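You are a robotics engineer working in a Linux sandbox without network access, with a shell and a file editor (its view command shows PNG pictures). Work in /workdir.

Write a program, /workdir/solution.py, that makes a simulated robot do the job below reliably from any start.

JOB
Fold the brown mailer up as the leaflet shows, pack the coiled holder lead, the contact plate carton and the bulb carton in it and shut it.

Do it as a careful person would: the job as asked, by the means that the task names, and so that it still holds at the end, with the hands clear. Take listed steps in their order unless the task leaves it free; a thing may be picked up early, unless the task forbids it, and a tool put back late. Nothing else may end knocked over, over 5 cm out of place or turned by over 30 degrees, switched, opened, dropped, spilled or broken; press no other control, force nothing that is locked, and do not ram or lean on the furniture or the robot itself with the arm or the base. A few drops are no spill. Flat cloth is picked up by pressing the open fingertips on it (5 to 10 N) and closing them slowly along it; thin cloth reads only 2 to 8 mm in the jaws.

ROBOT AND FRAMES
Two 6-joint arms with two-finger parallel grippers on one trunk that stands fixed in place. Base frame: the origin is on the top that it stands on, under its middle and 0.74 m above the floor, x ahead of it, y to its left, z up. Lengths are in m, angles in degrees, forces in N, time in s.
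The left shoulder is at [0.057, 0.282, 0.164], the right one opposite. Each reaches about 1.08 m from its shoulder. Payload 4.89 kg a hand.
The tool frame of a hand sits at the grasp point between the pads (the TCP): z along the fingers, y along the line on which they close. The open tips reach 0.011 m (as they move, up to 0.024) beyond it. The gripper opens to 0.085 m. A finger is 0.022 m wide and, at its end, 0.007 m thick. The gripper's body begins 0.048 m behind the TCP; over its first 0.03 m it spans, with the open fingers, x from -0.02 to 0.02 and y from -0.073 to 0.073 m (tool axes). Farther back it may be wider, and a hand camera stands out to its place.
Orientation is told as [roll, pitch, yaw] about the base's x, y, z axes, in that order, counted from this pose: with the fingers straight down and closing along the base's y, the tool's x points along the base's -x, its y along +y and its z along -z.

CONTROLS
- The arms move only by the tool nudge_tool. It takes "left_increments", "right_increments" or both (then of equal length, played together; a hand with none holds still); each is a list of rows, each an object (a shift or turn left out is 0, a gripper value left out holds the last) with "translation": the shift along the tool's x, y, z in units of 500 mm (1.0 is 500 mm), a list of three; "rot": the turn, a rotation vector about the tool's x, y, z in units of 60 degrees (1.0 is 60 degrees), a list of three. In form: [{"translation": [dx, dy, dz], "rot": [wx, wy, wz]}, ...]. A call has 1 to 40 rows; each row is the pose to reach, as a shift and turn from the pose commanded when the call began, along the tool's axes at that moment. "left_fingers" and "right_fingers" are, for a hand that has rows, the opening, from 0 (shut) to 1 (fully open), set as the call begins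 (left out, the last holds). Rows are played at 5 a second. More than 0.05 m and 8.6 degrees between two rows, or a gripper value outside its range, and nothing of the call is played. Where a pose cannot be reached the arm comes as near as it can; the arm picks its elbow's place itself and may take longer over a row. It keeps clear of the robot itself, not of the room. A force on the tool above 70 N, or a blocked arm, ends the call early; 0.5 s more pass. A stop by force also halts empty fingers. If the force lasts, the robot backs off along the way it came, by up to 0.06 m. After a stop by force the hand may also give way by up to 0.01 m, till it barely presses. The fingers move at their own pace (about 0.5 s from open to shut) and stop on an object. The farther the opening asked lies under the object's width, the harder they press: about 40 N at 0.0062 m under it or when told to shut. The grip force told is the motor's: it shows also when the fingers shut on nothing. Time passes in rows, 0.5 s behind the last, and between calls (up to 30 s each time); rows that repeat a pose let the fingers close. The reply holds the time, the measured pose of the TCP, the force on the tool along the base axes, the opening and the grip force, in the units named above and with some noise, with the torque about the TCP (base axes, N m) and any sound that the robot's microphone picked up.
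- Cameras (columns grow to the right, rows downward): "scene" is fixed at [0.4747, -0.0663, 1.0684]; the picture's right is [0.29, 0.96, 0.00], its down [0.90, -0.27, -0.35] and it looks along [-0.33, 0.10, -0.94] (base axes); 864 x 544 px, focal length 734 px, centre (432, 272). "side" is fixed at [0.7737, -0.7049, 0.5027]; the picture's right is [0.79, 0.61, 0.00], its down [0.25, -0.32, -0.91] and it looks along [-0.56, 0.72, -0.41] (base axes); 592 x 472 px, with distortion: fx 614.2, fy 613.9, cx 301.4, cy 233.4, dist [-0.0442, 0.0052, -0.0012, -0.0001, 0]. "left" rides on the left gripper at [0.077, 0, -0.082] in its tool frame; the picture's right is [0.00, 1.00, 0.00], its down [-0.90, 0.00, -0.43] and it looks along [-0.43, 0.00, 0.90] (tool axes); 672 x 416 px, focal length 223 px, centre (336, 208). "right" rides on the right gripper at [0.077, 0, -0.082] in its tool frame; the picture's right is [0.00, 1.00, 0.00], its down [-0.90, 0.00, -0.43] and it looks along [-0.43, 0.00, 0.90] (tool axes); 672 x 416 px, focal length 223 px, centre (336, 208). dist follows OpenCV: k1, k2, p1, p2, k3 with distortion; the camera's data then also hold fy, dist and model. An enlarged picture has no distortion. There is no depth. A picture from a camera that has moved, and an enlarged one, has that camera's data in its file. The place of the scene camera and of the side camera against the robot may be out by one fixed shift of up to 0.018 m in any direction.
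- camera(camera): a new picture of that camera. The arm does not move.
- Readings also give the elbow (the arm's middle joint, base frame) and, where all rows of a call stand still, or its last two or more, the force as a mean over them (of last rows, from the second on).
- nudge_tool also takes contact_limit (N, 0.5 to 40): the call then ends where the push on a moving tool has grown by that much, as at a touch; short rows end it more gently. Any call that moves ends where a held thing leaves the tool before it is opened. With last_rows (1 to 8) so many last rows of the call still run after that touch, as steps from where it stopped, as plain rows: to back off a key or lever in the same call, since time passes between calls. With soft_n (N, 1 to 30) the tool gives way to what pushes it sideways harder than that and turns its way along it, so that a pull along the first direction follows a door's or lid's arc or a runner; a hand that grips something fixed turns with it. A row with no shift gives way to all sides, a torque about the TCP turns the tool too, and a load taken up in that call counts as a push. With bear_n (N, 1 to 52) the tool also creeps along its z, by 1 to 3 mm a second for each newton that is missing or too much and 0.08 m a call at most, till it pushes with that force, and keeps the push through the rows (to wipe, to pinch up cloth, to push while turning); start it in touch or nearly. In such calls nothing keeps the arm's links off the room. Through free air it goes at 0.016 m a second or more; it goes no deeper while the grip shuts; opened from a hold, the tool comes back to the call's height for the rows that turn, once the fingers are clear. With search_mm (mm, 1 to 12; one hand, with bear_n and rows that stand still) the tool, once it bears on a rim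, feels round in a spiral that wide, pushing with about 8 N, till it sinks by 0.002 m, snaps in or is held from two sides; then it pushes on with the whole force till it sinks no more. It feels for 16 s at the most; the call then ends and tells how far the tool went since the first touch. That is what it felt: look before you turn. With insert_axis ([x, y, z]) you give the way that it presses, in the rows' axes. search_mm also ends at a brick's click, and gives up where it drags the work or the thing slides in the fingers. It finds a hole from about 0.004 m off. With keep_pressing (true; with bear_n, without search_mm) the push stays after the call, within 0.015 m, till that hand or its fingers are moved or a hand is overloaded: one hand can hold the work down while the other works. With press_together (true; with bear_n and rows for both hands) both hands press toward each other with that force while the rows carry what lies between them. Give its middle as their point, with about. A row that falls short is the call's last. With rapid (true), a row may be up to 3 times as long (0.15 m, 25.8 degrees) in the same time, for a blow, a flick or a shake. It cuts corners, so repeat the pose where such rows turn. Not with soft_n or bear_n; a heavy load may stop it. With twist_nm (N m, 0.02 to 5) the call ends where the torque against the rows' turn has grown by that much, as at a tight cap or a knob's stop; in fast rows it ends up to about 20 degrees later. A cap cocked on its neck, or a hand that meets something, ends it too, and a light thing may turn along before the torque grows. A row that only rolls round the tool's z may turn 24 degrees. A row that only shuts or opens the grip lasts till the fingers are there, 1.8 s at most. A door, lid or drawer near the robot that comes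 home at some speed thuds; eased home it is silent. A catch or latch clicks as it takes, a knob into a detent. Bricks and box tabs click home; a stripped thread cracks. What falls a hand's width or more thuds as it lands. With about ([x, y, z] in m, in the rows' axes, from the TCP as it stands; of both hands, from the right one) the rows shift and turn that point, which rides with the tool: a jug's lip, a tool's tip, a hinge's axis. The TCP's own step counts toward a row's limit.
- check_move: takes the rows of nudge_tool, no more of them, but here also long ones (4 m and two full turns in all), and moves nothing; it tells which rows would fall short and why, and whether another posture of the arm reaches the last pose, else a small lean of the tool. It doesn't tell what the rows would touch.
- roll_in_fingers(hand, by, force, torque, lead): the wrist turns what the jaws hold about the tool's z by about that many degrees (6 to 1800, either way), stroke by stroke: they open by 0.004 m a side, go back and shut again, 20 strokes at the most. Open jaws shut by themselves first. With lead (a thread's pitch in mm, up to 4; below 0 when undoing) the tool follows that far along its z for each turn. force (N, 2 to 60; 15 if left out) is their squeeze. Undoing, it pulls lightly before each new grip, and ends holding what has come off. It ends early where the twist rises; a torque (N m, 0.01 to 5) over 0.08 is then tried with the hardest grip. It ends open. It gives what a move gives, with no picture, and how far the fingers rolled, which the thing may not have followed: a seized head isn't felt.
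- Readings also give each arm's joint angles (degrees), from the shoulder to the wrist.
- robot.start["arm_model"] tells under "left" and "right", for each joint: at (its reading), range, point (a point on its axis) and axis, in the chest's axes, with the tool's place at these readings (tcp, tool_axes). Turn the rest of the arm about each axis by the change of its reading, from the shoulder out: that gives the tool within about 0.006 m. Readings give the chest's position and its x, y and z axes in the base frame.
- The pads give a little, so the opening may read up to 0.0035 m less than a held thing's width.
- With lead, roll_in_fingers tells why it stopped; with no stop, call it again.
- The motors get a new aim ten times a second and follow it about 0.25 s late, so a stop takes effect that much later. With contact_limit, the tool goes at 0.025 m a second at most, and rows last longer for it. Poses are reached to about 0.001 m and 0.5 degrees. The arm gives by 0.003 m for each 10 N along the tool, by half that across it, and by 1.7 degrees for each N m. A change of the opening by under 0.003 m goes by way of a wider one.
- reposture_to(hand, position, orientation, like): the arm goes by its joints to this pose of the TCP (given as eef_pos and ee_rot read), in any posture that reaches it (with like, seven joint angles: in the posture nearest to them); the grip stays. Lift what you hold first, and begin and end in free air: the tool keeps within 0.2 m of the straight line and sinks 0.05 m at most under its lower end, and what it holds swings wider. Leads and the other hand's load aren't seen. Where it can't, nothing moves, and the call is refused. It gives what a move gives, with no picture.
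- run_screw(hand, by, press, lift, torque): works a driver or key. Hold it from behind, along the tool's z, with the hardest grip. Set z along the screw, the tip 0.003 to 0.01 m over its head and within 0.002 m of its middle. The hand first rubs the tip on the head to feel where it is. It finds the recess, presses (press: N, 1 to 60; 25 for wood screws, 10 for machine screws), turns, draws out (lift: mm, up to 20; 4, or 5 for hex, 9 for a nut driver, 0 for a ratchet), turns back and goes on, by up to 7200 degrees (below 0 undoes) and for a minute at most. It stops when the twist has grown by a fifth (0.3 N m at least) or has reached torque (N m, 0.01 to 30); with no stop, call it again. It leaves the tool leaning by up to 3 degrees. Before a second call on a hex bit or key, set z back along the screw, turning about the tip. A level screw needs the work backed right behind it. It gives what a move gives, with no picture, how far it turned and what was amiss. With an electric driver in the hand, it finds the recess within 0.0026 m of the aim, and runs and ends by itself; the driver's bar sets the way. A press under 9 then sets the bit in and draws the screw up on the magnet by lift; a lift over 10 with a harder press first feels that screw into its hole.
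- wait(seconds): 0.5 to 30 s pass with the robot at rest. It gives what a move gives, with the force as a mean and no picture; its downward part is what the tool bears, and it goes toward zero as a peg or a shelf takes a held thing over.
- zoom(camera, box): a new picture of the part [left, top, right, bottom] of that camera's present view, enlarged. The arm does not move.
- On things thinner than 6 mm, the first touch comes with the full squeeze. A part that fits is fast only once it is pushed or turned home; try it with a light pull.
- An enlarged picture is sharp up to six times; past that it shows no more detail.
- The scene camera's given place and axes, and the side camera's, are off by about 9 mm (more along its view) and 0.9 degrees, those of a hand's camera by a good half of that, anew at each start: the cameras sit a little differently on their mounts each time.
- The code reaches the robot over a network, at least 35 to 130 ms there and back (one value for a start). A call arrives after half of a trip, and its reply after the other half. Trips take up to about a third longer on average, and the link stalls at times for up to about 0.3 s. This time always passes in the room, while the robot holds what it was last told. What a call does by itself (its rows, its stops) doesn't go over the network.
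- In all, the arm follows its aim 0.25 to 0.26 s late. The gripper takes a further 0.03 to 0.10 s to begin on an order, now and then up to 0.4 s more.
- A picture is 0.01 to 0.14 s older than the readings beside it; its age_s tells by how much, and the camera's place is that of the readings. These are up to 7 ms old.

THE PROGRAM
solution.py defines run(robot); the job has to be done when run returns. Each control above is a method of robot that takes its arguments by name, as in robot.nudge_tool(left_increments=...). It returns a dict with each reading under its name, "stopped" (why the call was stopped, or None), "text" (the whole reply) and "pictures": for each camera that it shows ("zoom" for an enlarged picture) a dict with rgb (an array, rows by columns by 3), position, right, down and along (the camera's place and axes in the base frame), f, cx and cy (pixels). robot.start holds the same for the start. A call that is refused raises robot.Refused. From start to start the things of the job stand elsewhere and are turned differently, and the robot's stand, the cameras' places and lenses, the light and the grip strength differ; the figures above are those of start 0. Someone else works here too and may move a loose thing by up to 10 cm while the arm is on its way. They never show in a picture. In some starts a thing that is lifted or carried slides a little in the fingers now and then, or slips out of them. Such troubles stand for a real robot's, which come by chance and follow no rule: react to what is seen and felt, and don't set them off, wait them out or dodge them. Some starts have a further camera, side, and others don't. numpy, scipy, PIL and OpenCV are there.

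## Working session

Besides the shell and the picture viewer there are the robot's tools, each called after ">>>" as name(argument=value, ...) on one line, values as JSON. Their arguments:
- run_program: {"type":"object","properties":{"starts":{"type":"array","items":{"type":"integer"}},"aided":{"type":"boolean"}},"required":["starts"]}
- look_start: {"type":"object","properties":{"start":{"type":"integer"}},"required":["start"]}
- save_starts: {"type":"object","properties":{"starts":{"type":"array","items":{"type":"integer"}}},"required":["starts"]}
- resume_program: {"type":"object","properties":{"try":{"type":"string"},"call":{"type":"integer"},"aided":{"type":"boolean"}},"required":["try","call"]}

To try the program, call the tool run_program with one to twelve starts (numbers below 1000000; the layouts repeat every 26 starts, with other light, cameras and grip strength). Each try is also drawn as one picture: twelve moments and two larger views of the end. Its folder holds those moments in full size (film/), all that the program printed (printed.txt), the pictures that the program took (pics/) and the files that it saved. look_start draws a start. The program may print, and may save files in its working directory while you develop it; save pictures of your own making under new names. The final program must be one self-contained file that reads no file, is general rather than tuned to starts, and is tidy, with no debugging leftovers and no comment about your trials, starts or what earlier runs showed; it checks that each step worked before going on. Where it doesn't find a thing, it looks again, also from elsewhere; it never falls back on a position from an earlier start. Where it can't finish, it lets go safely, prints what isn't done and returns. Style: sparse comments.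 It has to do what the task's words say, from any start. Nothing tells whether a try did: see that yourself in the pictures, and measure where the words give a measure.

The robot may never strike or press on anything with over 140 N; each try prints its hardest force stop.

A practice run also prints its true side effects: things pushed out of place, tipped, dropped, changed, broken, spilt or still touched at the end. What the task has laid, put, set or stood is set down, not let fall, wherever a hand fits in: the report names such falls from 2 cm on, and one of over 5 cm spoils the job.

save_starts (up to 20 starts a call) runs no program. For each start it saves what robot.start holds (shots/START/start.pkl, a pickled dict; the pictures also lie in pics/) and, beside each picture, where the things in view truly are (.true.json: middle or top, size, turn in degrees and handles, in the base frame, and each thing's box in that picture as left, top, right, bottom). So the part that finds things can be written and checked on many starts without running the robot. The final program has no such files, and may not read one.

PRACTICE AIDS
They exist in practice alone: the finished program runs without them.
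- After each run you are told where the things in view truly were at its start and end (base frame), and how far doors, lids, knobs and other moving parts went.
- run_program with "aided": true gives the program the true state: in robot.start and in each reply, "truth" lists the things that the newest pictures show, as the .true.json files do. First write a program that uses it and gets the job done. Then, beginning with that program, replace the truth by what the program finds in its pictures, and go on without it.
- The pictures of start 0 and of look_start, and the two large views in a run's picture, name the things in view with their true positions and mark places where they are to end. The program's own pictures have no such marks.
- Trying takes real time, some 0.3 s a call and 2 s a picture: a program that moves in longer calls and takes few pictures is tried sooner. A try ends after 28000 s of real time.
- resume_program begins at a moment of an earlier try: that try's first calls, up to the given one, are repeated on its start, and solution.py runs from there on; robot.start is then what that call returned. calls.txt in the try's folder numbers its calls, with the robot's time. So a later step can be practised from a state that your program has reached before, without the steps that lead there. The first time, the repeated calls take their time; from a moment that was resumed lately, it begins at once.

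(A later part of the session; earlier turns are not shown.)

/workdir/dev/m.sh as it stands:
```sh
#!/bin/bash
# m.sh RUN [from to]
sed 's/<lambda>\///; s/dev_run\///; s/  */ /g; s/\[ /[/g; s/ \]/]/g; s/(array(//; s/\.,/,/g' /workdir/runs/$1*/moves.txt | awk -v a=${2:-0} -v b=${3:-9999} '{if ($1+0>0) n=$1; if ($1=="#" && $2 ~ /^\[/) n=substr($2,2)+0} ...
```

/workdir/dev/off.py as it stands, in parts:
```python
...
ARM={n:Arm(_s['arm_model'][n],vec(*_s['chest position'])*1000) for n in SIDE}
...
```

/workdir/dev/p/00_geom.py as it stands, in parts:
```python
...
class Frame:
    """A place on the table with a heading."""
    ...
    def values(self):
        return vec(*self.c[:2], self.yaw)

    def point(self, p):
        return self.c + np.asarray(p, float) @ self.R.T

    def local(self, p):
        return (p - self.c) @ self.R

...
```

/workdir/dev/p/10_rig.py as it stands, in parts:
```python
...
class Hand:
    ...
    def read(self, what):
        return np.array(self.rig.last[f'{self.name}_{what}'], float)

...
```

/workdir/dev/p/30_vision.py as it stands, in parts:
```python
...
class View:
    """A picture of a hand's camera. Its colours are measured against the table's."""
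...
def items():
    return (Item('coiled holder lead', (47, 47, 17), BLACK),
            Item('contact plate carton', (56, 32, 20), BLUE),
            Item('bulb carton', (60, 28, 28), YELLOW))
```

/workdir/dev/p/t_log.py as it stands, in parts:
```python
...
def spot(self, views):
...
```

```bash
cd /workdir; W=260 dev/m.sh 073 | sed 's/lbe=[0-9]* //; s/lfe=[0-9]* //; s/rbe=[0-9]* //; s/rfe=[0-9]* //; s/lo=[0-9]* //; s/ro=[0-9]* //; s/logged\/step//'
```

```text
#== 0 lid at call 376
377  l [33.2 10.1 79.2] F[0.1 1.1 0.] o41.9 g0 r [5.6 -86.8 56.2] F[-1. -1.3 15.3] o61.4 g4 | [0.27, 0.001, 0.002] B=86 F=89 li=91 lw=95 lt=88 lid=78 ri=88 rw=95 rt=92 tuck flap=96
381  l [34.9 10.3 77.1] F[-0.3 -1.6 1.3] o41.9 g1 r [5.6 -86.8 56.2] F[-1.3 -0.5 15.2] o61.4 g5 | [0.27, 0.001, 0.002] B=86 F=89 li=91 lw=95 lt=88 lid=80 ri=88 rw=95 rt=92 tuck flap=95
385  l [35.2 10.3 76.6] F[-0.5 0.3 5.5] o41.9 g1 r [5.6 -86.8 56.2] F[-0.9 -0.6 15.8] o61.4 g5 | [0.27, 0.001, 0.002] B=86 F=89 li=91 lw=95 lt=88 lid=80 ri=88 rw=95 rt=92 tuck flap=95
389  l [35.4 10.3 76.] F[-2.3 1.5 9.9] o42.8 g2 r [5.6 -86.8 56.2] F[-0.8 0.4 16.3] o61.4 g4 | [0.27, 0.001, 0.002] B=87 F=89 li=91 lw=95 lt=88 lid=80 ri=88 rw=95 rt=92 tuck flap=95
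393  l [35.7 10.3 75.1] F[-4. 3.1 13.1] o44.2 g3 r [5.8 -86.9 56.2] F[-0.1 0.3 14.8] o61.4 g5 | [0.27, 0.001, 0.002] B=88 F=89 li=91 lw=95 lt=88 lid=79 ri=88 rw=96 rt=92 tuck flap=96
397  l [33.9 10.1 70.9] F[-8.6 1.7 15.7] o47.7 g7 r [5.9 -86.9 56.2] F[-0.2 0.3 15.3] o61.4 g5 | [0.27, 0.001, 0.002] B=91 F=89 li=91 lw=95 lt=88 lid=76 ri=88 rw=96 rt=92 tuck flap=100
# [401] STOP stopped in row 2 (right hand): the held thing left the tool; the commanded pose is now the
401  l [37.4 10. 68.] F[-0.5 -0.5 5.4] o45.1 g2 | [0.276, 0.003, 0.002] B=91 F=89 li=91 lw=95 lt=88 lid=76 ri=88 rw=97 rt=92 tuck flap=100
405  l [37.6 10.4 62.9] F[1.6 -1.4 7.5] o47.3 g5 | [0.276, 0.003, 0.002] B=91 F=89 li=91 lw=95 lt=88 lid=76 ri=88 rw=97 rt=92 tuck flap=100
409  l [37.6 10.5 60.7] F[2.4 -1.3 7.] o46.9 g5 | [0.276, 0.003, 0.002] B=90 F=89 li=91 lw=95 lt=88 lid=77 ri=88 rw=98 rt=92 tuck flap=99
# [413] STOP stopped in row 1 (left hand): the held thing left the tool; the commanded pose is now the 
413  l [35.7 9.9 71.] F[0.4 -0.2 1.8] o45.0 g0 | [0.274, 0.003, 0.002] B=90 F=89 li=91 lw=95 lt=88 lid=77 ri=88 rw=95 rt=92 tuck flap=99
417  l [35.7 9.7 72.7] F[0.1 -0.3 0.9] o43.6 g0 | [0.274, 0.003, 0.002] B=90 F=89 li=91 lw=95 lt=88 lid=78 ri=88 rw=95 rt=92 tuck flap=99
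421  l [34.8 10.4 132.3] F[-0.6 0.1 -0.8] o42.4 g0 | [0.274, 0.003, 0.002] B=90 F=89 li=91 lw=95 lt=88 lid=78 ri=88 rw=95 rt=92 tuck flap=99
#END B=90 F=89 li=91 lw=95 lt=88 lid=78 ri=88 rw=95 rt=92 tuck flap=99
```

```bash
cd /workdir; cat > /tmp/c.py <<'E'
exec(open('/workdir/dev/off.py').read())
import re
for run in sorted(glob.glob('/workdir/runs/072*')+glob.glob('/workdir/runs/06[78]*')):
    m=re.findall(r'\[(\d+)\] spot bulb  l1.*local',open(run+'/log.txt').read())
    if not m: continue
    for s in pickle.load(open(run+'/dev.pkl','rb'))['shots']:
        if s['n']!=int(m[-1]): continue
        v=View(types.SimpleNamespace(edge=s['edge'],hands=[types.SimpleNamespace(arm=a) for a in ARM.values()]),s['pic'],types.SimpleNamespace(name=s['hand'],mount=s['mount'],cast=s['cast']))
        box=Frame(*s['box']); T=s['truth']; tb=T['brown mailer']; tbox=Frame(tb['centre'][0]*1000,tb['centre'][1]*1000,tb['yaw']-90); out=[]
        for it in items():
            t=T.get(it.name); tf=Frame(t['centre'][0]*1000,t['centre'][1]*1000,0 if it.round else t['yaw']) if t else None
            Y=lambda b,f: b.local(f.point(it.corners))[:,1]
            a=f"{Y(tbox,tf).min():.0f}..{Y(tbox,tf).max():.0f}" if t else '-'
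            out.append(f"{it.name[:4]} {a} seen "+(f"{Y(box,it.frame).min():.0f}..{Y(box,it.frame).max():.0f}" if it.spot([v]) else 'none'))
        print(run[-11:],' | '.join(out))
        if '072_start16' in run: cv2.imwrite('/tmp/a.png',cv2.resize(s['pic']['rgb'][120:280,216:456,::-1],None,fx=3,fy=3,interpolation=cv2.INTER_CUBIC))
E
python3 /tmp/c.py; W=150 dev/m.sh 072_start14 380 408 | grep -v "^check\|fit\|true \[0"
```

```text
/067_start1 coil -60..-12 seen -59..-12 | cont 29..65 seen 31..66 | bulb -9..19 seen -12..17
067_start10 coil -58..-12 seen -58..-11 | cont 30..64 seen 32..65 | bulb -9..19 seen -9..21
067_start13 coil -60..-12 seen -59..-12 | cont 30..66 seen 32..68 | bulb -8..20 seen -12..19
067_start15 coil -58..-12 seen -59..-12 | cont 32..66 seen 33..69 | bulb -8..20 seen -12..19
/067_start4 coil -60..-13 seen -59..-12 | cont 28..60 seen 25..57 | bulb -11..17 seen -9..22
/067_start7 coil -60..-12 seen -59..-12 | cont 29..65 seen 30..67 | bulb -9..19 seen -8..22
068_start12 coil -60..-14 seen -59..-12 | cont 28..64 seen 31..66 | bulb -10..18 seen -9..21
/068_start5 coil -58..-12 seen -59..-12 | cont 29..63 seen 27..61 | bulb -10..18 seen -14..18
/068_start9 coil -58..-12 seen -58..-11 | cont 27..63 seen 30..65 | bulb -11..17 seen -11..20
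072_start14 coil -60..-12 seen -59..-12 | cont 27..61 seen 19..64 | bulb -5..23 seen -0..31
072_start16 coil -60..-14 seen -59..-12 | cont 31..69 seen 34..72 | bulb -6..24 seen -3..25
072_start17 coil -60..-14 seen -62..-15 | cont 29..67 seen 31..69 | bulb -8..20 seen -7..23
072_start19 coil -60..-14 seen -59..-12 | cont 31..69 seen 32..71 | bulb -7..21 seen -6..24
072_start20 coil -60..-12 seen -61..-14 | cont 31..67 seen 32..68 | bulb -7..21 seen -12..20
072_start21 coil -62..-14 seen -61..-14 | cont 27..61 seen 24..57 | bulb -10..18 seen -14..16
380 look_in/rest l [75.4 262.6 148.6] F[0.7 0.2 0.5] o84.5 g0
382 put_in/take l [29.4 174.8 99.2] F[-0.3 -1. -0.7] o52.1 g0
# [383] spot bulb l1 [263.4 203.5 -35.] true [261, 201, 14.]), -36.0)
384 put_in/take l [15.9 186.4 65.1] F[-0.1 0.1 0.] o52.1 g0
385 put_in/take l [-1.4 195.5 23.3] F[-0.6 -0.9 0.1] o52.1 g0
386 put_in/take l [-0.5 195.3 20.3] F[-0.3 0.3 2.6] o28.1 g11
387 put_in/take l [14.4 186.3 62.5] F[0.8 -0.9 0.4] o27.5 g11
388 pack/put_in l [22.5 198.6 59.5] F[0.1 -0.5 -0.1] o27.5 g11
391 pack/put_in l [15.7 7.8 81.3] F[-0.6 -0.7 -0.6] o27.5 g10
392 pack/put_in l [4.8 7.9 40.5] F[-0.3 0.2 0.] o27.5 g11
393 put_in/lower l [4.4 7.8 30.5] F[-0.1 0.2 0.] o27.5 g11
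394 put_in/lower l [5.1 7.7 28.9] F[0.8 0.1 0.4] o27.5 g11
395 put_in/lower l [3.6 8.6 28.9] F[-0.8 1. 1.6] o27.5 g11
396 put_in/leave l [3.2 8.2 29.5] F[0.1 -0.1 0.1] o35.0 g0
397 put_in/leave l [46.9 9.4 102.5] F[0.2 -0.4 -1.1] o35.0 g0
398 put_in/look_in l [41.9 -0.5 111.7] F[1.2 -1. -0.4] o60.1 g0
# [401] spot bulb l1 [267.9 17.4 2.8] local [-1.1 15.3] true [266, 10, 17.]), 0.0)
402 look_in/rest l [79.1 263. 150.2] F[0.8 0.2 0.2] o85.2 g0
#== 13 shut the lid at call 402
403 approach/fly r [5.6 -88.2 99.1] F[-0.1 -0.1 -0.7] o60.2 g0
406 shut/steady r [5. -88.8 64.7] F[0.7 1.2 0.9] o60.2 g0
407 steady/press r [4.9 -87.2 57.1] F[1.2 0.1 5.2] o61.3 g1
408 steady/press r [5.1 -86.5 56.7] F[-1.2 -1. 11.4] o62.1 g3
```

View /tmp/a.png

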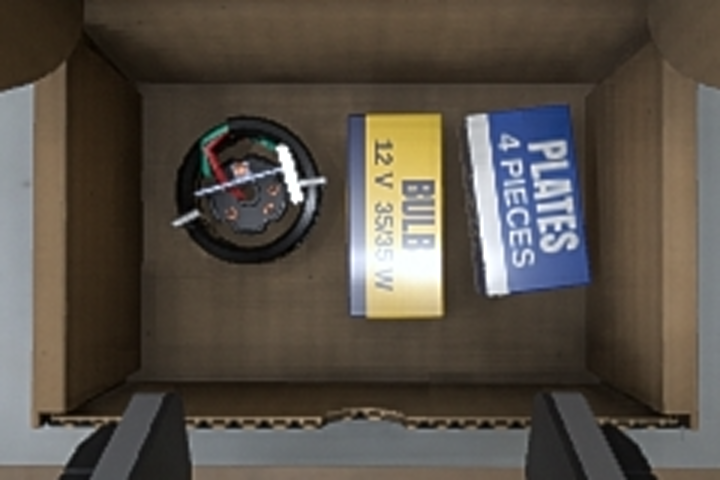

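```bash
cd /workdir; ls dev/p; wc -l dev/p/*; cat dev/b.sh dev/final.sh; cat dev/p/00_geom.py dev/p/10_rig.py
```

```text
00_geom.py
10_rig.py
20_model.py
30_vision.py
35_scene.py
40_fold.py
50_pack.py
60_shut.py
90_run.py
t_all.py
t_drag.py
t_fold.py
t_lid.py
t_log.py
t_pack.py
t_probe.py
t_res.py
t_seat.py
t_survey.py
  120 dev/p/00_geom.py
  203 dev/p/10_rig.py
   62 dev/p/20_model.py
  244 dev/p/30_vision.py
  118 dev/p/35_scene.py
  298 dev/p/40_fold.py
  226 dev/p/50_pack.py
   60 dev/p/60_shut.py
   44 dev/p/90_run.py
    1 dev/p/t_all.py
   24 dev/p/t_drag.py
   25 dev/p/t_fold.py
   18 dev/p/t_lid.py
  161 dev/p/t_log.py
   15 dev/p/t_pack.py
   21 dev/p/t_probe.py
    2 dev/p/t_res.py
   29 dev/p/t_seat.py
   27 dev/p/t_survey.py
 1698 total
#!/bin/bash
# b.sh plan [RUN k]
cd /workdir; extra=""
if [ -n "$2" ]; then python3 dev/res.py $2 $3; extra=t_res.py; fi
dev/mk.sh $(cd dev/p; ls [0-9]*.py) t_log.py $1 $extra
#!/bin/bash
cd /workdir; dev/mk.sh $(cd dev/p; ls [0-9]*.py)
"""Folds the mailer, packs the coil and the two cartons in it and shuts it. Lengths are in mm, angles in degrees."""
import contextlib
import functools
import itertools
import math

import cv2
import numpy as np
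from scipy.ndimage import map_coordinates
from scipy.optimize import least_squares
from scipy.spatial.transform import Rotation

EX, EY, UP = np.eye(3)
DOWN = -UP
SIDE = {'left': 1, 'right': -1}
EYE = np.array([77.0, 0, -82])


class Trouble(Exception):
    """A step did not work out."""


def vec(*a):
    return np.array(a, float)


def sin(a):
    return math.sin(math.radians(a))


def cos(a):
    return math.cos(math.radians(a))


def norm(v):
    return float(np.linalg.norm(v))


def unit(v):
    return np.asarray(v, float) / norm(v)


def level(a):
    return vec(cos(a), sin(a), 0)


def upward(a):
    return vec(cos(a), 0, sin(a))


def bearing(v):
    return math.degrees(math.atan2(v[1], v[0]))


def spin(v):
    return cv2.Rodrigues(np.radians(np.asarray(v, float)))[0]


def rotvec(R):
    return Rotation.from_matrix(R).as_rotvec(degrees=True)


def axes(z, x):
    z = unit(z)
    x = unit(x - z * np.dot(x, z))
    return np.column_stack([x, np.cross(z, x), z])


def lean(toward, by):
    """The way the fingers point when the hand leans toward a level direction."""
    return DOWN * cos(by) - toward * sin(by)


def tip_reach(opening):
    return float(np.interp(opening, [10, 30, 50, 70, 85], [24, 23, 20.5, 16, 11]))


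def tool(tip, z, x, opening=0):
    """The TCP's pose that puts the middle of the fingertips at tip; x is the camera's side."""
    R = axes(z, x)
    return tip - R[:, 2] * tip_reach(opening), R


def shifted(pose, by):
    return pose[0] + by, pose[1]


def backed(pose, by):
    return shifted(pose, -by * pose[1][:, 2])


def steps(a, b, most):
    return np.linspace(a, b, max(1, math.ceil(abs(b - a) / most)) + 1)[1:]


class Frame:
    """A place on the table with a heading."""

    def __init__(self, x, y, yaw):
        self.c, self.yaw, self.R = vec(x, y, 0), yaw, spin(UP * yaw)

    def values(self):
        return vec(*self.c[:2], self.yaw)

    def point(self, p):
        return self.c + np.asarray(p, float) @ self.R.T

    def local(self, p):
        return (p - self.c) @ self.R

    def tool(self, tip, z, x, opening=0):
        return tool(self.point(tip), self.R @ z, self.R @ x, opening)

    def carry(self, pose, goal):
        """Where a pose that is fixed to this frame comes when the frame moves to goal."""
        return goal.point(self.local(pose[0])), goal.R @ self.R.T @ pose[1]

    def toward(self, goal):
        a, b = self.values(), goal.values()
        return [Frame(*(a + (b - a) * s)) for s in steps(0, 1, 1 / max(1, norm((b - a) / [15, 15, 4])))]


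class Arm:
    """Kinematics of one arm, from the model that the robot gives."""
    USED = [0, 1, 3, 4, 5, 6]

    def __init__(self, model, chest):
        self.at = np.array(model['at'])[self.USED]
        self.low, self.high = np.array(model['range'])[self.USED].T
        self.points = np.array(model['point'])[self.USED] * 1000 + chest
        self.dirs = np.array([unit(model['axis'][i]) for i in self.USED])
        self.tcp = np.array(model['tcp']) * 1000 + chest
        self.tool = Rotation.from_matrix(np.array(model['tool_axes']).T).as_matrix()
        self.base = self.points[0] * [1, 1, 0]

    def forward(self, q):
        R, t, points, dirs = np.eye(3), np.zeros(3), [], []
        for p, a, d in zip(self.points, self.dirs, q - self.at):
            points.append(R @ p + t)
            dirs.append(R @ a)
            S = spin(a * d)
            R, t = R @ S, t + R @ (p - S @ p)
        return R @ self.tcp + t, R @ self.tool, np.array(points), np.array(dirs)

    def solve(self, pose, q):
        q = np.array(q, float)
        for _ in range(60):
            t, S, points, dirs = self.forward(q)
            error = np.concatenate([pose[0] - t, 300 * cv2.Rodrigues(pose[1] @ S.T)[0].ravel()])
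            if norm(error) < 0.2:
                return q
            J = np.vstack([np.cross(dirs, t - points).T, 300 * dirs.T])
            d = np.degrees(J.T @ np.linalg.solve(J @ J.T + 10 * np.eye(6), error))
            q += d / max(1, np.abs(d).max() / 20)
        return None

    def posture(self, pose):
        """Elbow-up joint angles for a pose, or None where it is out of reach."""
        seed = vec(45, 0, 110, 110, 90, 0)
        _, S, _, dirs = self.forward(seed)
        twist = Rotation.from_matrix(S.T @ pose[1]).as_quat()[2:]
        seed[5] = math.degrees(2 * math.atan2(*twist)) * np.dot(dirs[5], S[:, 2])
        q = self.solve(pose, seed)
        if q is None:
            return None
        q[5] = (q[5] + 180) % 360 - 180
        return q if np.all(q > self.low + 1) and np.all(q < self.high - 1) else None

    def glide(self, start, goal, arc):
        """Poses along a straight line, or an arc about the base, turning the way round that the wrist allows."""
        q0, q1 = self.posture(start), self.posture(goal)
        if q0 is None or q1 is None:
            raise Trouble('a pose is out of reach')
        if norm(rotvec(start[1].T @ goal[1])) < 5 and norm(start[0] - goal[0]) < 100:
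            return [goal]
        way = []
        for s in np.arange(1, 7) / 7:
            line, (swung, R, _) = start[0] + (goal[0] - start[0]) * s, self.forward(q0 + (q1 - q0) * s)[:3]
            way.append((vec(*swung[:2], line[2]) if arc else line, R))
        return way + [goal]

    def roomy(self, pose, box=None):
        """Whether the arm keeps off its shoulder, the things behind the trunk, the wall on the left and a standing lid."""
        q = self.posture(pose)
        if q is None:
            return False
        elbow, forearm, cuff = self.forward(q)[2][2:5]
        points = np.array([forearm, cuff] + [backed(pose, by)[0] for by in (0, 80, 160, 242)])
        if box and np.linalg.norm(np.maximum(np.abs(box.local(points) + 45 * EX) - (35, 75, 210), 0), axis=1).min() < 95:
            return False
        return norm((points[-1] - self.base)[:2]) > 235 and points[:, 0].min() > -70 and max(elbow[1], forearm[1] - 20) < 485


class Hand:
    """One gripper, moved by absolute poses."""

    def __init__(self, rig, name):
        start = rig.robot.start
        self.rig, self.name, self.side = rig, name, SIDE[name]
        self.arm = Arm(start['arm_model'][name], vec(*start['chest position']) * 1000)
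        self.aim = self.pose()
        self.mount, self.cast = np.zeros(6), None

    def read(self, what):
        return np.array(self.rig.last[f'{self.name}_{what}'], float)

    def pose(self):
        R = Rotation.from_euler('xyz', self.read('ee_rot'), degrees=True).as_matrix()
        return self.read('eef_pos') * 1000, R @ np.diag([-1.0, 1, -1])

    def opening(self):
        return float(self.read('opening')) * 1000

    def tip(self):
        p, R = self.pose()
        return p + R[:, 2] * tip_reach(self.opening())

    def eye_height(self):
        p, R = self.pose()
        return (p + R @ EYE)[2]

    def force(self):
        return self.read('mean force' if f'{self.name}_mean force' in self.rig.last else 'force')

    def joints(self):
        return self.read('joint angles')[Arm.USED]

    def rows(self, poses):
        p0, R0 = self.aim
        return {f'{self.name}_increments': [{'translation': (R0.T @ (p - p0) / 500).tolist(),
                                             'rot': (rotvec(R0.T @ R) / 60).tolist()} for p, R in poses]}

    def split(self, poses):
        """Rows short enough for the robot, through these poses."""
        fine = []
        for (p, R), (q, S) in zip([self.aim] + poses, poses):
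            w = rotvec(R.T @ S)
            fine += [(p + (q - p) * s, R @ spin(w * s)) for s in steps(0, 1, 1 / max(1, norm(q - p) / 40, norm(w) / 8))]
        return fine

    def move(self, *poses, grip=None, **options):
        """Goes through the poses; tells whether a touch that was asked for ended the move."""
        todo, moving = list(poses), poses[-1] is not self.aim
        if norm(self.force()) < 2.5:
            self.aim = self.pose()
        for _ in range(12):
            todo = self.split(todo)
            n = next((i for i, (_, R) in enumerate(todo) if i == 40 or norm(rotvec(self.aim[1].T @ R)) > 150), len(todo))
            if grip is not None:
                options[f'{self.name}_fingers'] = min(1.0, grip / 85)
            stopped = self.rig.call('nudge_tool', **self.rows(todo[:n]), **options)['stopped']
            if stopped:
                for hand in self.rig.hands:
                    hand.aim = hand.pose()
                if 'held thing' in stopped:
                    todo = todo[min(range(n), key=lambda i: norm(todo[i][0] - self.aim[0])):]
                    continue
                if 'contact_limit' in options and 'as was asked' in stopped:
                    return True
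                raise Trouble(f'the {self.name} hand was {stopped.split(";")[0]}')
            self.aim, todo, grip = todo[n - 1], todo[n:], None
            options.pop(f'{self.name}_fingers', None)
            if moving and norm(self.pose()[0] - self.aim[0]) > 7 + 0.5 * norm(self.force()):
                self.aim = self.pose()
                raise Trouble(f'the {self.name} hand fell short')
            if not todo:
                return False
        raise Trouble(f'the {self.name} hand keeps stopping')

    def grip(self, opening):
        self.move(*[self.aim] * 3, grip=opening)
        return self.opening()

    def way(self, poses, arc):
        return [p for a, b in zip((self.aim,) + poses, poses) for p in self.arm.glide(a, b, arc)]

    def glide(self, *poses, grip=None, arc=False):
        self.move(*self.way(poses, arc), grip=grip)

    def can(self, *poses, box=None):
        """Whether the hand can swing through the poses, keeping off the lid of this box."""
        if not all(self.arm.roomy(pose, box) for pose in poses):
            return False
        way = self.way(poses, True)
        return (all(self.arm.roomy(pose, box) for pose in way)
                and 'fall short' not in self.rig.call('check_move', **self.rows(way))['text'])

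    def rise(self, height):
        if self.tip()[2] < height - 5:
            self.move(shifted(self.pose(), (height - self.tip()[2]) * UP))

    def press(self, touching, force):
        """From a pose that just touches, presses down with about this force and keeps it up."""
        depth, more = 0, 2
        while depth < force / 2 + 6:
            self.move(*[shifted(touching, (depth + min(more, 0.7 * k)) * DOWN) for k in range(1, 4 + int(more / 0.7))])
            if self.force()[2] > 0.85 * force:
                return
            depth, more = depth + more, np.clip((force - self.force()[2]) / 4, 0.5, 4)
        raise Trouble(f'the {self.name} hand finds nothing to press on')

    def look(self):
        return View(self.rig, self.rig.call('camera', camera=self.name)['pictures'][self.name], self)


class Rig:
    def __init__(self, robot):
        self.robot, self.last, self.clicks, self.edge = robot, robot.start, 0, 280
        self.left, self.right = self.hands = [Hand(self, name) for name in SIDE]

    def call(self, control, **arguments):
        try:
            reply = getattr(self.robot, control)(**arguments)
        except self.robot.Refused as why:
            raise Trouble(f'{control} was refused: {why}') from why
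        if 'left_eef_pos' in reply:
            self.last = reply
        self.clicks += sum(line.startswith('heard') and 'click' in line for line in reply['text'].split('\n'))
        return reply

    def wait(self, seconds):
        for _ in range(math.ceil(seconds / 30)):
            self.call('wait', seconds=min(seconds, 30))
```

```bash
cd /workdir; cat dev/p/50_pack.py dev/p/60_shut.py dev/p/90_run.py
```

```text
class Grasp:
    """A way to take a thing: the hand leans toward one of its ends, with its camera on the other side."""

    def __init__(self, item, turn, tilt, high):
        self.item, self.turn, self.tilt = item, turn, tilt
        self.askew = not item.round and turn % 90 != 0
        self.width = np.ptp(item.corners @ level(turn + 90))
        self.along, self.up = (8, item.size[2] - 8) if high else (-5, min(4.5 + 11 * sin(tilt), 11.5))

    def at(self, frame, floor=0, roll=0):
        """The hand's pose on the thing; with roll, the thing stands tilted on one of its lower edges."""
        toward, foot = level(frame.yaw + self.turn), frame.c + floor * UP
        p, R = tool(foot + self.along * toward + self.up * UP, lean(toward, self.tilt), -toward, self.width)
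        edge, S = foot + np.sign(roll) * self.width / 2 * np.cross(toward, UP), spin(roll * toward)
        return edge + S @ (p - edge), S @ R

    def within(self, box, x, y, floor, roll=0):
        return self.at(Frame(*box.point((x, y, 0))[:2], box.yaw - self.turn), floor, roll)

    def near(self, frame):
        return shifted(backed(self.at(frame), 35), 12 * UP)

    def over(self, frame):
        return backed(self.near(frame), 40)

    def way(self, frame):
        return self.over(frame), self.near(frame), self.at(frame)


class Packer(Folder):
    """Moving the things: out of the flaps' way before the folding, into the tray after it."""

    def others(self, item):
        return [other for other in self.items if other is not item]

    def inside(self, item):
        x, y, _ = self.box.local(item.frame.c)
        return abs(x) < WALL_X - 10 and abs(y) < WALL_Y - 15

    def grasps(self, item, frame, box, packing):
        """The grasps that the nearer arm can make without meeting the lid of this box, best first."""
        hand = self.hand(frame.c[1])
        outward = bearing(unit(frame.c - hand.arm.base) + 0.7 * EX)
        options = [Grasp(item, turn, tilt, packing and item is self.bulb)
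                   for turn in range(0, 360, 180 if packing and not item.round else 15)
                   for tilt in ((30,) if packing else (30, 40, 50))]
        for grasp in sorted(options, key=lambda g: g.tilt / 30 + g.askew + g.width / 50 - cos(frame.yaw + g.turn - outward)):
            pose = grasp.at(frame)
            fingers = pose[0] + np.outer([1, -1], pose[1][:, 1]) * (grasp.width / 2 + 19)
            onward = [grasp.near(frame), grasp.within(box, 15, hand.side * 200, 40)] if packing else []
            if (all(other.distance(fingers).min() > 13 for other in self.others(item))
                    and hand.can(*grasp.way(frame), *onward, box=box)):
                yield grasp

    def ready(self, item, frame):
        """Whether a thing at this frame can be taken for packing, with a margin."""
        hand, box = self.hand(frame.c[1]), self.standing() or self.station(0)
        worse = Frame(*(frame.c + 8 * unit(hand.arm.base - frame.c) + 5 * hand.side * EY)[:2], frame.yaw)
        return all(any(self.grasps(item, f, Frame(box.c[0], box.c[1] + 12 * hand.side, box.yaw), True)) for f in (worse, frame))

    def take(self, hand, grasp):
        """Looks at the thing from close by and lifts it; tells whether it was still there and came along."""
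        item, before = grasp.item, grasp.item.frame
        hand.glide(grasp.over(before), grip=min(85, grasp.width + 24), arc=True)
        self.find(item, hand)
        if (norm(item.frame.c - before.c) > 12 or abs(item.frame.yaw - before.yaw) > 20
                or norm(hand.aim[0] - grasp.over(before)[0]) > 10):
            return False
        hand.move(grasp.near(item.frame))
        if not hand.move(grasp.at(item.frame), contact_limit=8):
            hand.grip(item.size[1] - 6)
            if not self.holds(hand, grasp):
                hand.grip(13)
        self.load = hand, grasp
        hand.move(grasp.near(item.frame))
        return self.holds(hand, grasp)

    def holds(self, hand, grasp):
        return hand.read('grip_force') > 8 and 16 < hand.opening() < grasp.width + 7

    def lower(self, hand, pose, limit):
        """Goes down to a pose; tells whether it got there without meeting anything on the way."""
        for _ in range(4):
            gap = hand.pose()[0][2] - pose[0][2]
            hand.move(*[shifted(pose, up * UP) for up in (12, 9, 6, 4, 2, 0, -1, -1) if up < max(gap, 0)], contact_limit=limit)
            if hand.pose()[0][2] < pose[0][2] + 2 or norm(hand.force()) > 2:
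                break
        return hand.pose()[0][2] < pose[0][2] + 10

    def leave(self, hand):
        self.load = None
        hand.grip(hand.opening() + 7)
        hand.move(backed(hand.aim, 85))

    def set_down(self, hand, pose):
        """Stands the held thing on the table; one that has swung down in the fingers is eased flat first."""
        if not self.lower(hand, pose, 4):
            self.lower(hand, pose, 15)
        self.leave(hand)

    def put_back(self, hand):
        if self.load and self.load[0] is hand and self.holds(*self.load):
            grasp = self.load[1]
            hand.rise(95)
            hand.glide(grasp.over(grasp.item.frame), arc=True)
            self.set_down(hand, grasp.at(grasp.item.frame))

    def drag(self, hand, item, goal):
        """Draws a thing to a place in or beside the tray, with a fingertip pressed on it."""
        start = self.box.local(item.frame.c)
        way = self.box.R @ (goal - start) * (1 + 3 / norm(goal - start))

        def at(up):
            return self.pose((min(start[0], 16), start[1], up), lean(EX, 25), -EX)

        hand.glide(backed(at(64), 80), grip=0)
        hand.move(at(64))
        if hand.move(*[at(up) for up in range(62, 9, -2)], contact_limit=2):
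            hand.press(hand.aim, 6)
            hand.move(*[shifted(hand.aim, s * way) for s in steps(0, 1, 3 / norm(way))])
        hand.move(shifted(hand.aim, 20 * UP), backed(hand.aim, 110))

    def swept(self):
        """The places on the table that the mailer passes over while it is folded."""
        stages = (({}, (self.box,) + self.way_to_station()),
                  ({'front': 90, 'back': 90}, [self.station(yaw) for yaw in (95, 62, 0, -62)]))
        return np.concatenate([frame.point(folded(angles, *FACES)) for angles, way in stages
                               for a, b in zip(way, way[1:]) for frame in a.toward(b)])[:, :2]

    def free_places(self, item, swept):
        """Bare places near the table's edge, nearest first."""
        hand = self.hand(item.frame.c[1])
        self.rest(hand)
        view, patch = hand.look(), np.array([r * level(a) for r in (0, 20, 42) for a in range(0, 360, 30)])
        places = [vec(self.rig.edge - x, hand.side * y, 0) for x in (55, 85, 115) for y in range(250, 420, 20)]
        return sorted((p for p in places if norm(p - hand.arm.base) > 175 and np.linalg.norm(swept - p[:2], axis=1).min() > 62
                       and all(other.distance(p) > 58 for other in self.others(item))
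                       and np.mean(pick(view.table, view.project(p + patch)) + (item.distance(p + patch) < 25) > 0) > 0.85),
                      key=lambda p: norm(p - item.frame.c))

    def park(self, item, swept):
        """Moves a thing to a free place and turns it so that it can be taken for packing."""
        hand, places, box = self.hand(item.frame.c[1]), self.free_places(item, swept), self.standing()
        for grasp in itertools.islice(self.grasps(item, item.frame, box, False), 4):
            for place, off in itertools.product(places[:8], (0, -20, 20, -40, 40, -60, 60)):
                goal = Frame(*place[:2], bearing(place - hand.arm.base) + off - grasp.turn)
                if self.ready(item, goal) and hand.can(*grasp.way(item.frame)[:2], grasp.at(goal, 40), *grasp.way(goal)[::-2], box=box):
                    if self.take(hand, grasp):
                        hand.glide(grasp.at(goal, 40), arc=True)
                        if self.holds(hand, grasp):
                            self.set_down(hand, grasp.at(goal))
                    self.find(item, hand)
                    return self.rest(hand)
        raise Trouble(f'no way is found to move the {item.name} aside')

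    def clear_table(self):
        swept = self.swept()
        points = np.column_stack([swept, np.zeros(len(swept))])
        for _ in range(8):
            item = next((item for item in sorted(self.items, key=lambda i: -i.frame.c[0])
                         if item.distance(points).min() < 22 or not self.ready(item, item.frame)), None)
            if item is None:
                return
            self.park(item, swept)
        raise Trouble('the table cannot be cleared for folding')

    def put_in(self, hand, item, x, y, roll):
        """One attempt to bring a thing from the table into the tray."""
        grasp = next(self.grasps(item, item.frame, self.box, True), None)

        def way():
            return [grasp.within(self.box, *place) for place in (
                (15, hand.side * 200, 40), (15, hand.side * 150, 72), (15, 0.7 * y, 72), (x + 12, 0.8 * y, 62, roll),
                (x, y, 20, roll), (x, y, CARD, roll))]

        if grasp is None and norm(item.frame.c - self.box.c) < 172:
            self.drag(hand, item, vec(15, hand.side * 182, 0))
            return self.find(item, hand)
        if grasp is None:
            return self.park(item, self.box.point(folded(self.angles, *FACES))[:, :2])
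        if self.take(hand, grasp):
            hand.glide(way()[0], arc=True)
        for _ in range(3):
            if not self.holds(hand, grasp):
                self.rest(hand)
                return self.look_in(hand, item)
            self.track(self.hand(-hand.side))
            hand.move(*way()[:4])
            if (self.holds(hand, grasp) and not hand.move(way()[4], contact_limit=5)
                    and self.holds(hand, grasp) and self.lower(hand, way()[5], 4)):
                self.leave(hand)
                return self.look_in(hand, item)
            hand.move(*way()[3::-1])
        raise Trouble(f'the {item.name} does not go into the tray')

    def look_in(self, hand, item):
        hand.glide(eye(self.box.point((15, 0, 235)), self.box.yaw), grip=60)
        self.track(self.hand(-hand.side))
        self.find(item, hand)
        self.rest(hand)

    def adjust(self, item, goal):
        """Shifts a thing within the tray, which the other hand keeps from sliding."""
        side = 1 if self.box.local(item.frame.c)[1] + goal[1] > 0 else -1
        self.steady(self.hand(-side))
        self.drag(self.hand(side), item, goal)
        self.release(self.hand(-side))
        self.look_in(self.hand(side), item)

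    def pack(self, item, x, y, roll):
        """Things at the ends of the row are set down tilted, which keeps the gripper's knuckles off the side walls."""
        self.position(0)
        for _ in range(6):
            if not self.inside(item):
                self.put_in(self.hand(item.frame.c[1]), item, x, y, roll)
        for _ in range(3):
            if self.inside(item) and norm(self.box.local(item.frame.c) - (x, y, 0)) > 8:
                self.adjust(item, vec(x, y, 0))
        if not self.inside(item):
            raise Trouble(f'the {item.name} is not in the tray')
        self.packed[item] = self.box.local(item.frame.point(item.corners))[:, 1]

    def pack_between(self, item):
        self.pack(item, -4, (self.packed[self.coil].max() + self.packed[self.plates].min()) / 2, 0)


class Shutter(Packer):
    """The right hand holds the tray down while the left one bends the tuck flap and brings the lid home."""

    def bend_tuck(self):
        hand, crease = self.left, vec(-70, 10, 156)

        def at(angle, out=16):
            return self.pose(crease + out * upward(98 - angle), -upward(98 - angle), EY)

        def above(up):
            return self.pose(crease + (-3, 0, up), lean(EX, 5), EY)

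        self.fly(hand, above(70), 45)
        hand.move(above(16))
        self.pinch(hand)
        hand.move(*[at(a) for a in range(20, 101, 10)], at(100), at(85), at(70), at(60))
        hand.grip(30)
        hand.move(at(60, 70), shifted(at(60, 70), 40 * UP))
        self.angles['tuck'] = 50

    def lower_lid(self, start):
        """With one finger on the lid and the other on the tuck flap, steers the flap in behind the front wall."""
        hand, span, lever = self.left, 33, 25

        def at(slope, tilt, opening, inset=12, hinge=-51):
            pad = vec(hinge, 10, WALL_TOP) + (100.6 - inset) * upward(slope) + 1.5 * upward(slope + 90)
            return self.pose(pad + opening / 2 * upward(-tilt), lean(EX, tilt), EY, opening)

        def clamp(slope, tuck):
            x, _, z = lever * upward(-tuck) + 1.5 * (upward(90 - tuck) - UP)
            return (slope, math.degrees(math.asin(-z / span)) - slope, span, math.sqrt(span ** 2 - z ** 2) - x,
                    np.interp(tuck, [80, 110], [-51, -56]))

        sweep = [at(a, np.interp(a, [34, 80], [-10, 8]), 80) for a in [start, *steps(start, 34, 10)]]
        self.fly(hand, shifted(sweep[0], 65 * UP), 80)
        hand.move(*sweep)
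        for opening in (65, 50, span):
            hand.move(*[at(34, -10, opening)] * 2, grip=opening)
        hand.move(*[at(*clamp(34, a)) for a in (50, 60, 70, 80, 90, 100, 107, 114)])
        hand.move(*[at(*clamp(a, 114)) for a in (30, 26, 22, 19)])
        rest = 42, clamp(19, 114)[3], -54
        hand.move(at(18, 25, *rest), at(17, 10, *rest), at(16, -6, *rest), grip=42)
        hand.move(*[at(a, -6, *rest) for a in (12, 8, 4, 1, 0, -1, -1)])
        self.rig.wait(20)
        hand.move(at(10, -6, *rest), shifted(at(10, -6, *rest), 60 * UP))

    def shut(self):
        if 'tuck' in self.angles:
            self.gauge('lid')
            self.steady(self.right)
        else:
            self.position(0)
            self.steady(self.right)
            self.bend_tuck()
        self.lower_lid(max(34, 112 - self.angles['lid']))
        self.rest(self.left)
        self.release(self.right)
        self.confirm(self.left, {'back': 90, 'lid': 91, 'tuck': 88})


class Job(Shutter):
    def plan(self):
        step = functools.partial
        return [('find the mailer and the things', self.survey),
                ('make room for the flaps', self.clear_table),
                ('raise the front wall', self.raise_front),
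                ('raise the back wall', self.raise_back),
                ('fold the first pair of ears', step(self.fold_ears, -1)),
                ('close the first side wall', step(self.close_side, -1)),
                ('fold the second pair of ears', step(self.fold_ears, 1)),
                ('close the second side wall', step(self.close_side, 1)),
                ('bend the first wing', step(self.fold_wing, 1)),
                ('bend the second wing', step(self.fold_wing, -1)),
                (f'pack the {self.coil.name}', step(self.pack, self.coil, -12, -38, -20)),
                (f'pack the {self.plates.name}', step(self.pack, self.plates, -8, 45, 20)),
                (f'pack the {self.bulb.name}', step(self.pack_between, self.bulb)),
                ('shut the lid', self.shut)]

    def withdraw(self):
        """Lets go, of a carried thing only once it stands, and takes both hands clear."""
        self.holder = None
        for move, hand in itertools.product((self.put_back, self.back_off, self.rest), self.hands):
            with contextlib.suppress(Trouble):
                move(hand)

    def attempt(self, what, step):
        for _ in range(3):
            try:
                step()
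                return True
            except Trouble as why:
                print(f'Trying to {what}: {why}.')
                self.withdraw()
        return False


def run(robot):
    job = Job(robot)
    plan = job.plan()
    while plan and job.attempt(*plan[0]):
        plan.pop(0)
    print(f'Not done: {", ".join(what for what, _ in plan)}.' if plan else 'The mailer is folded, packed and shut.')
```

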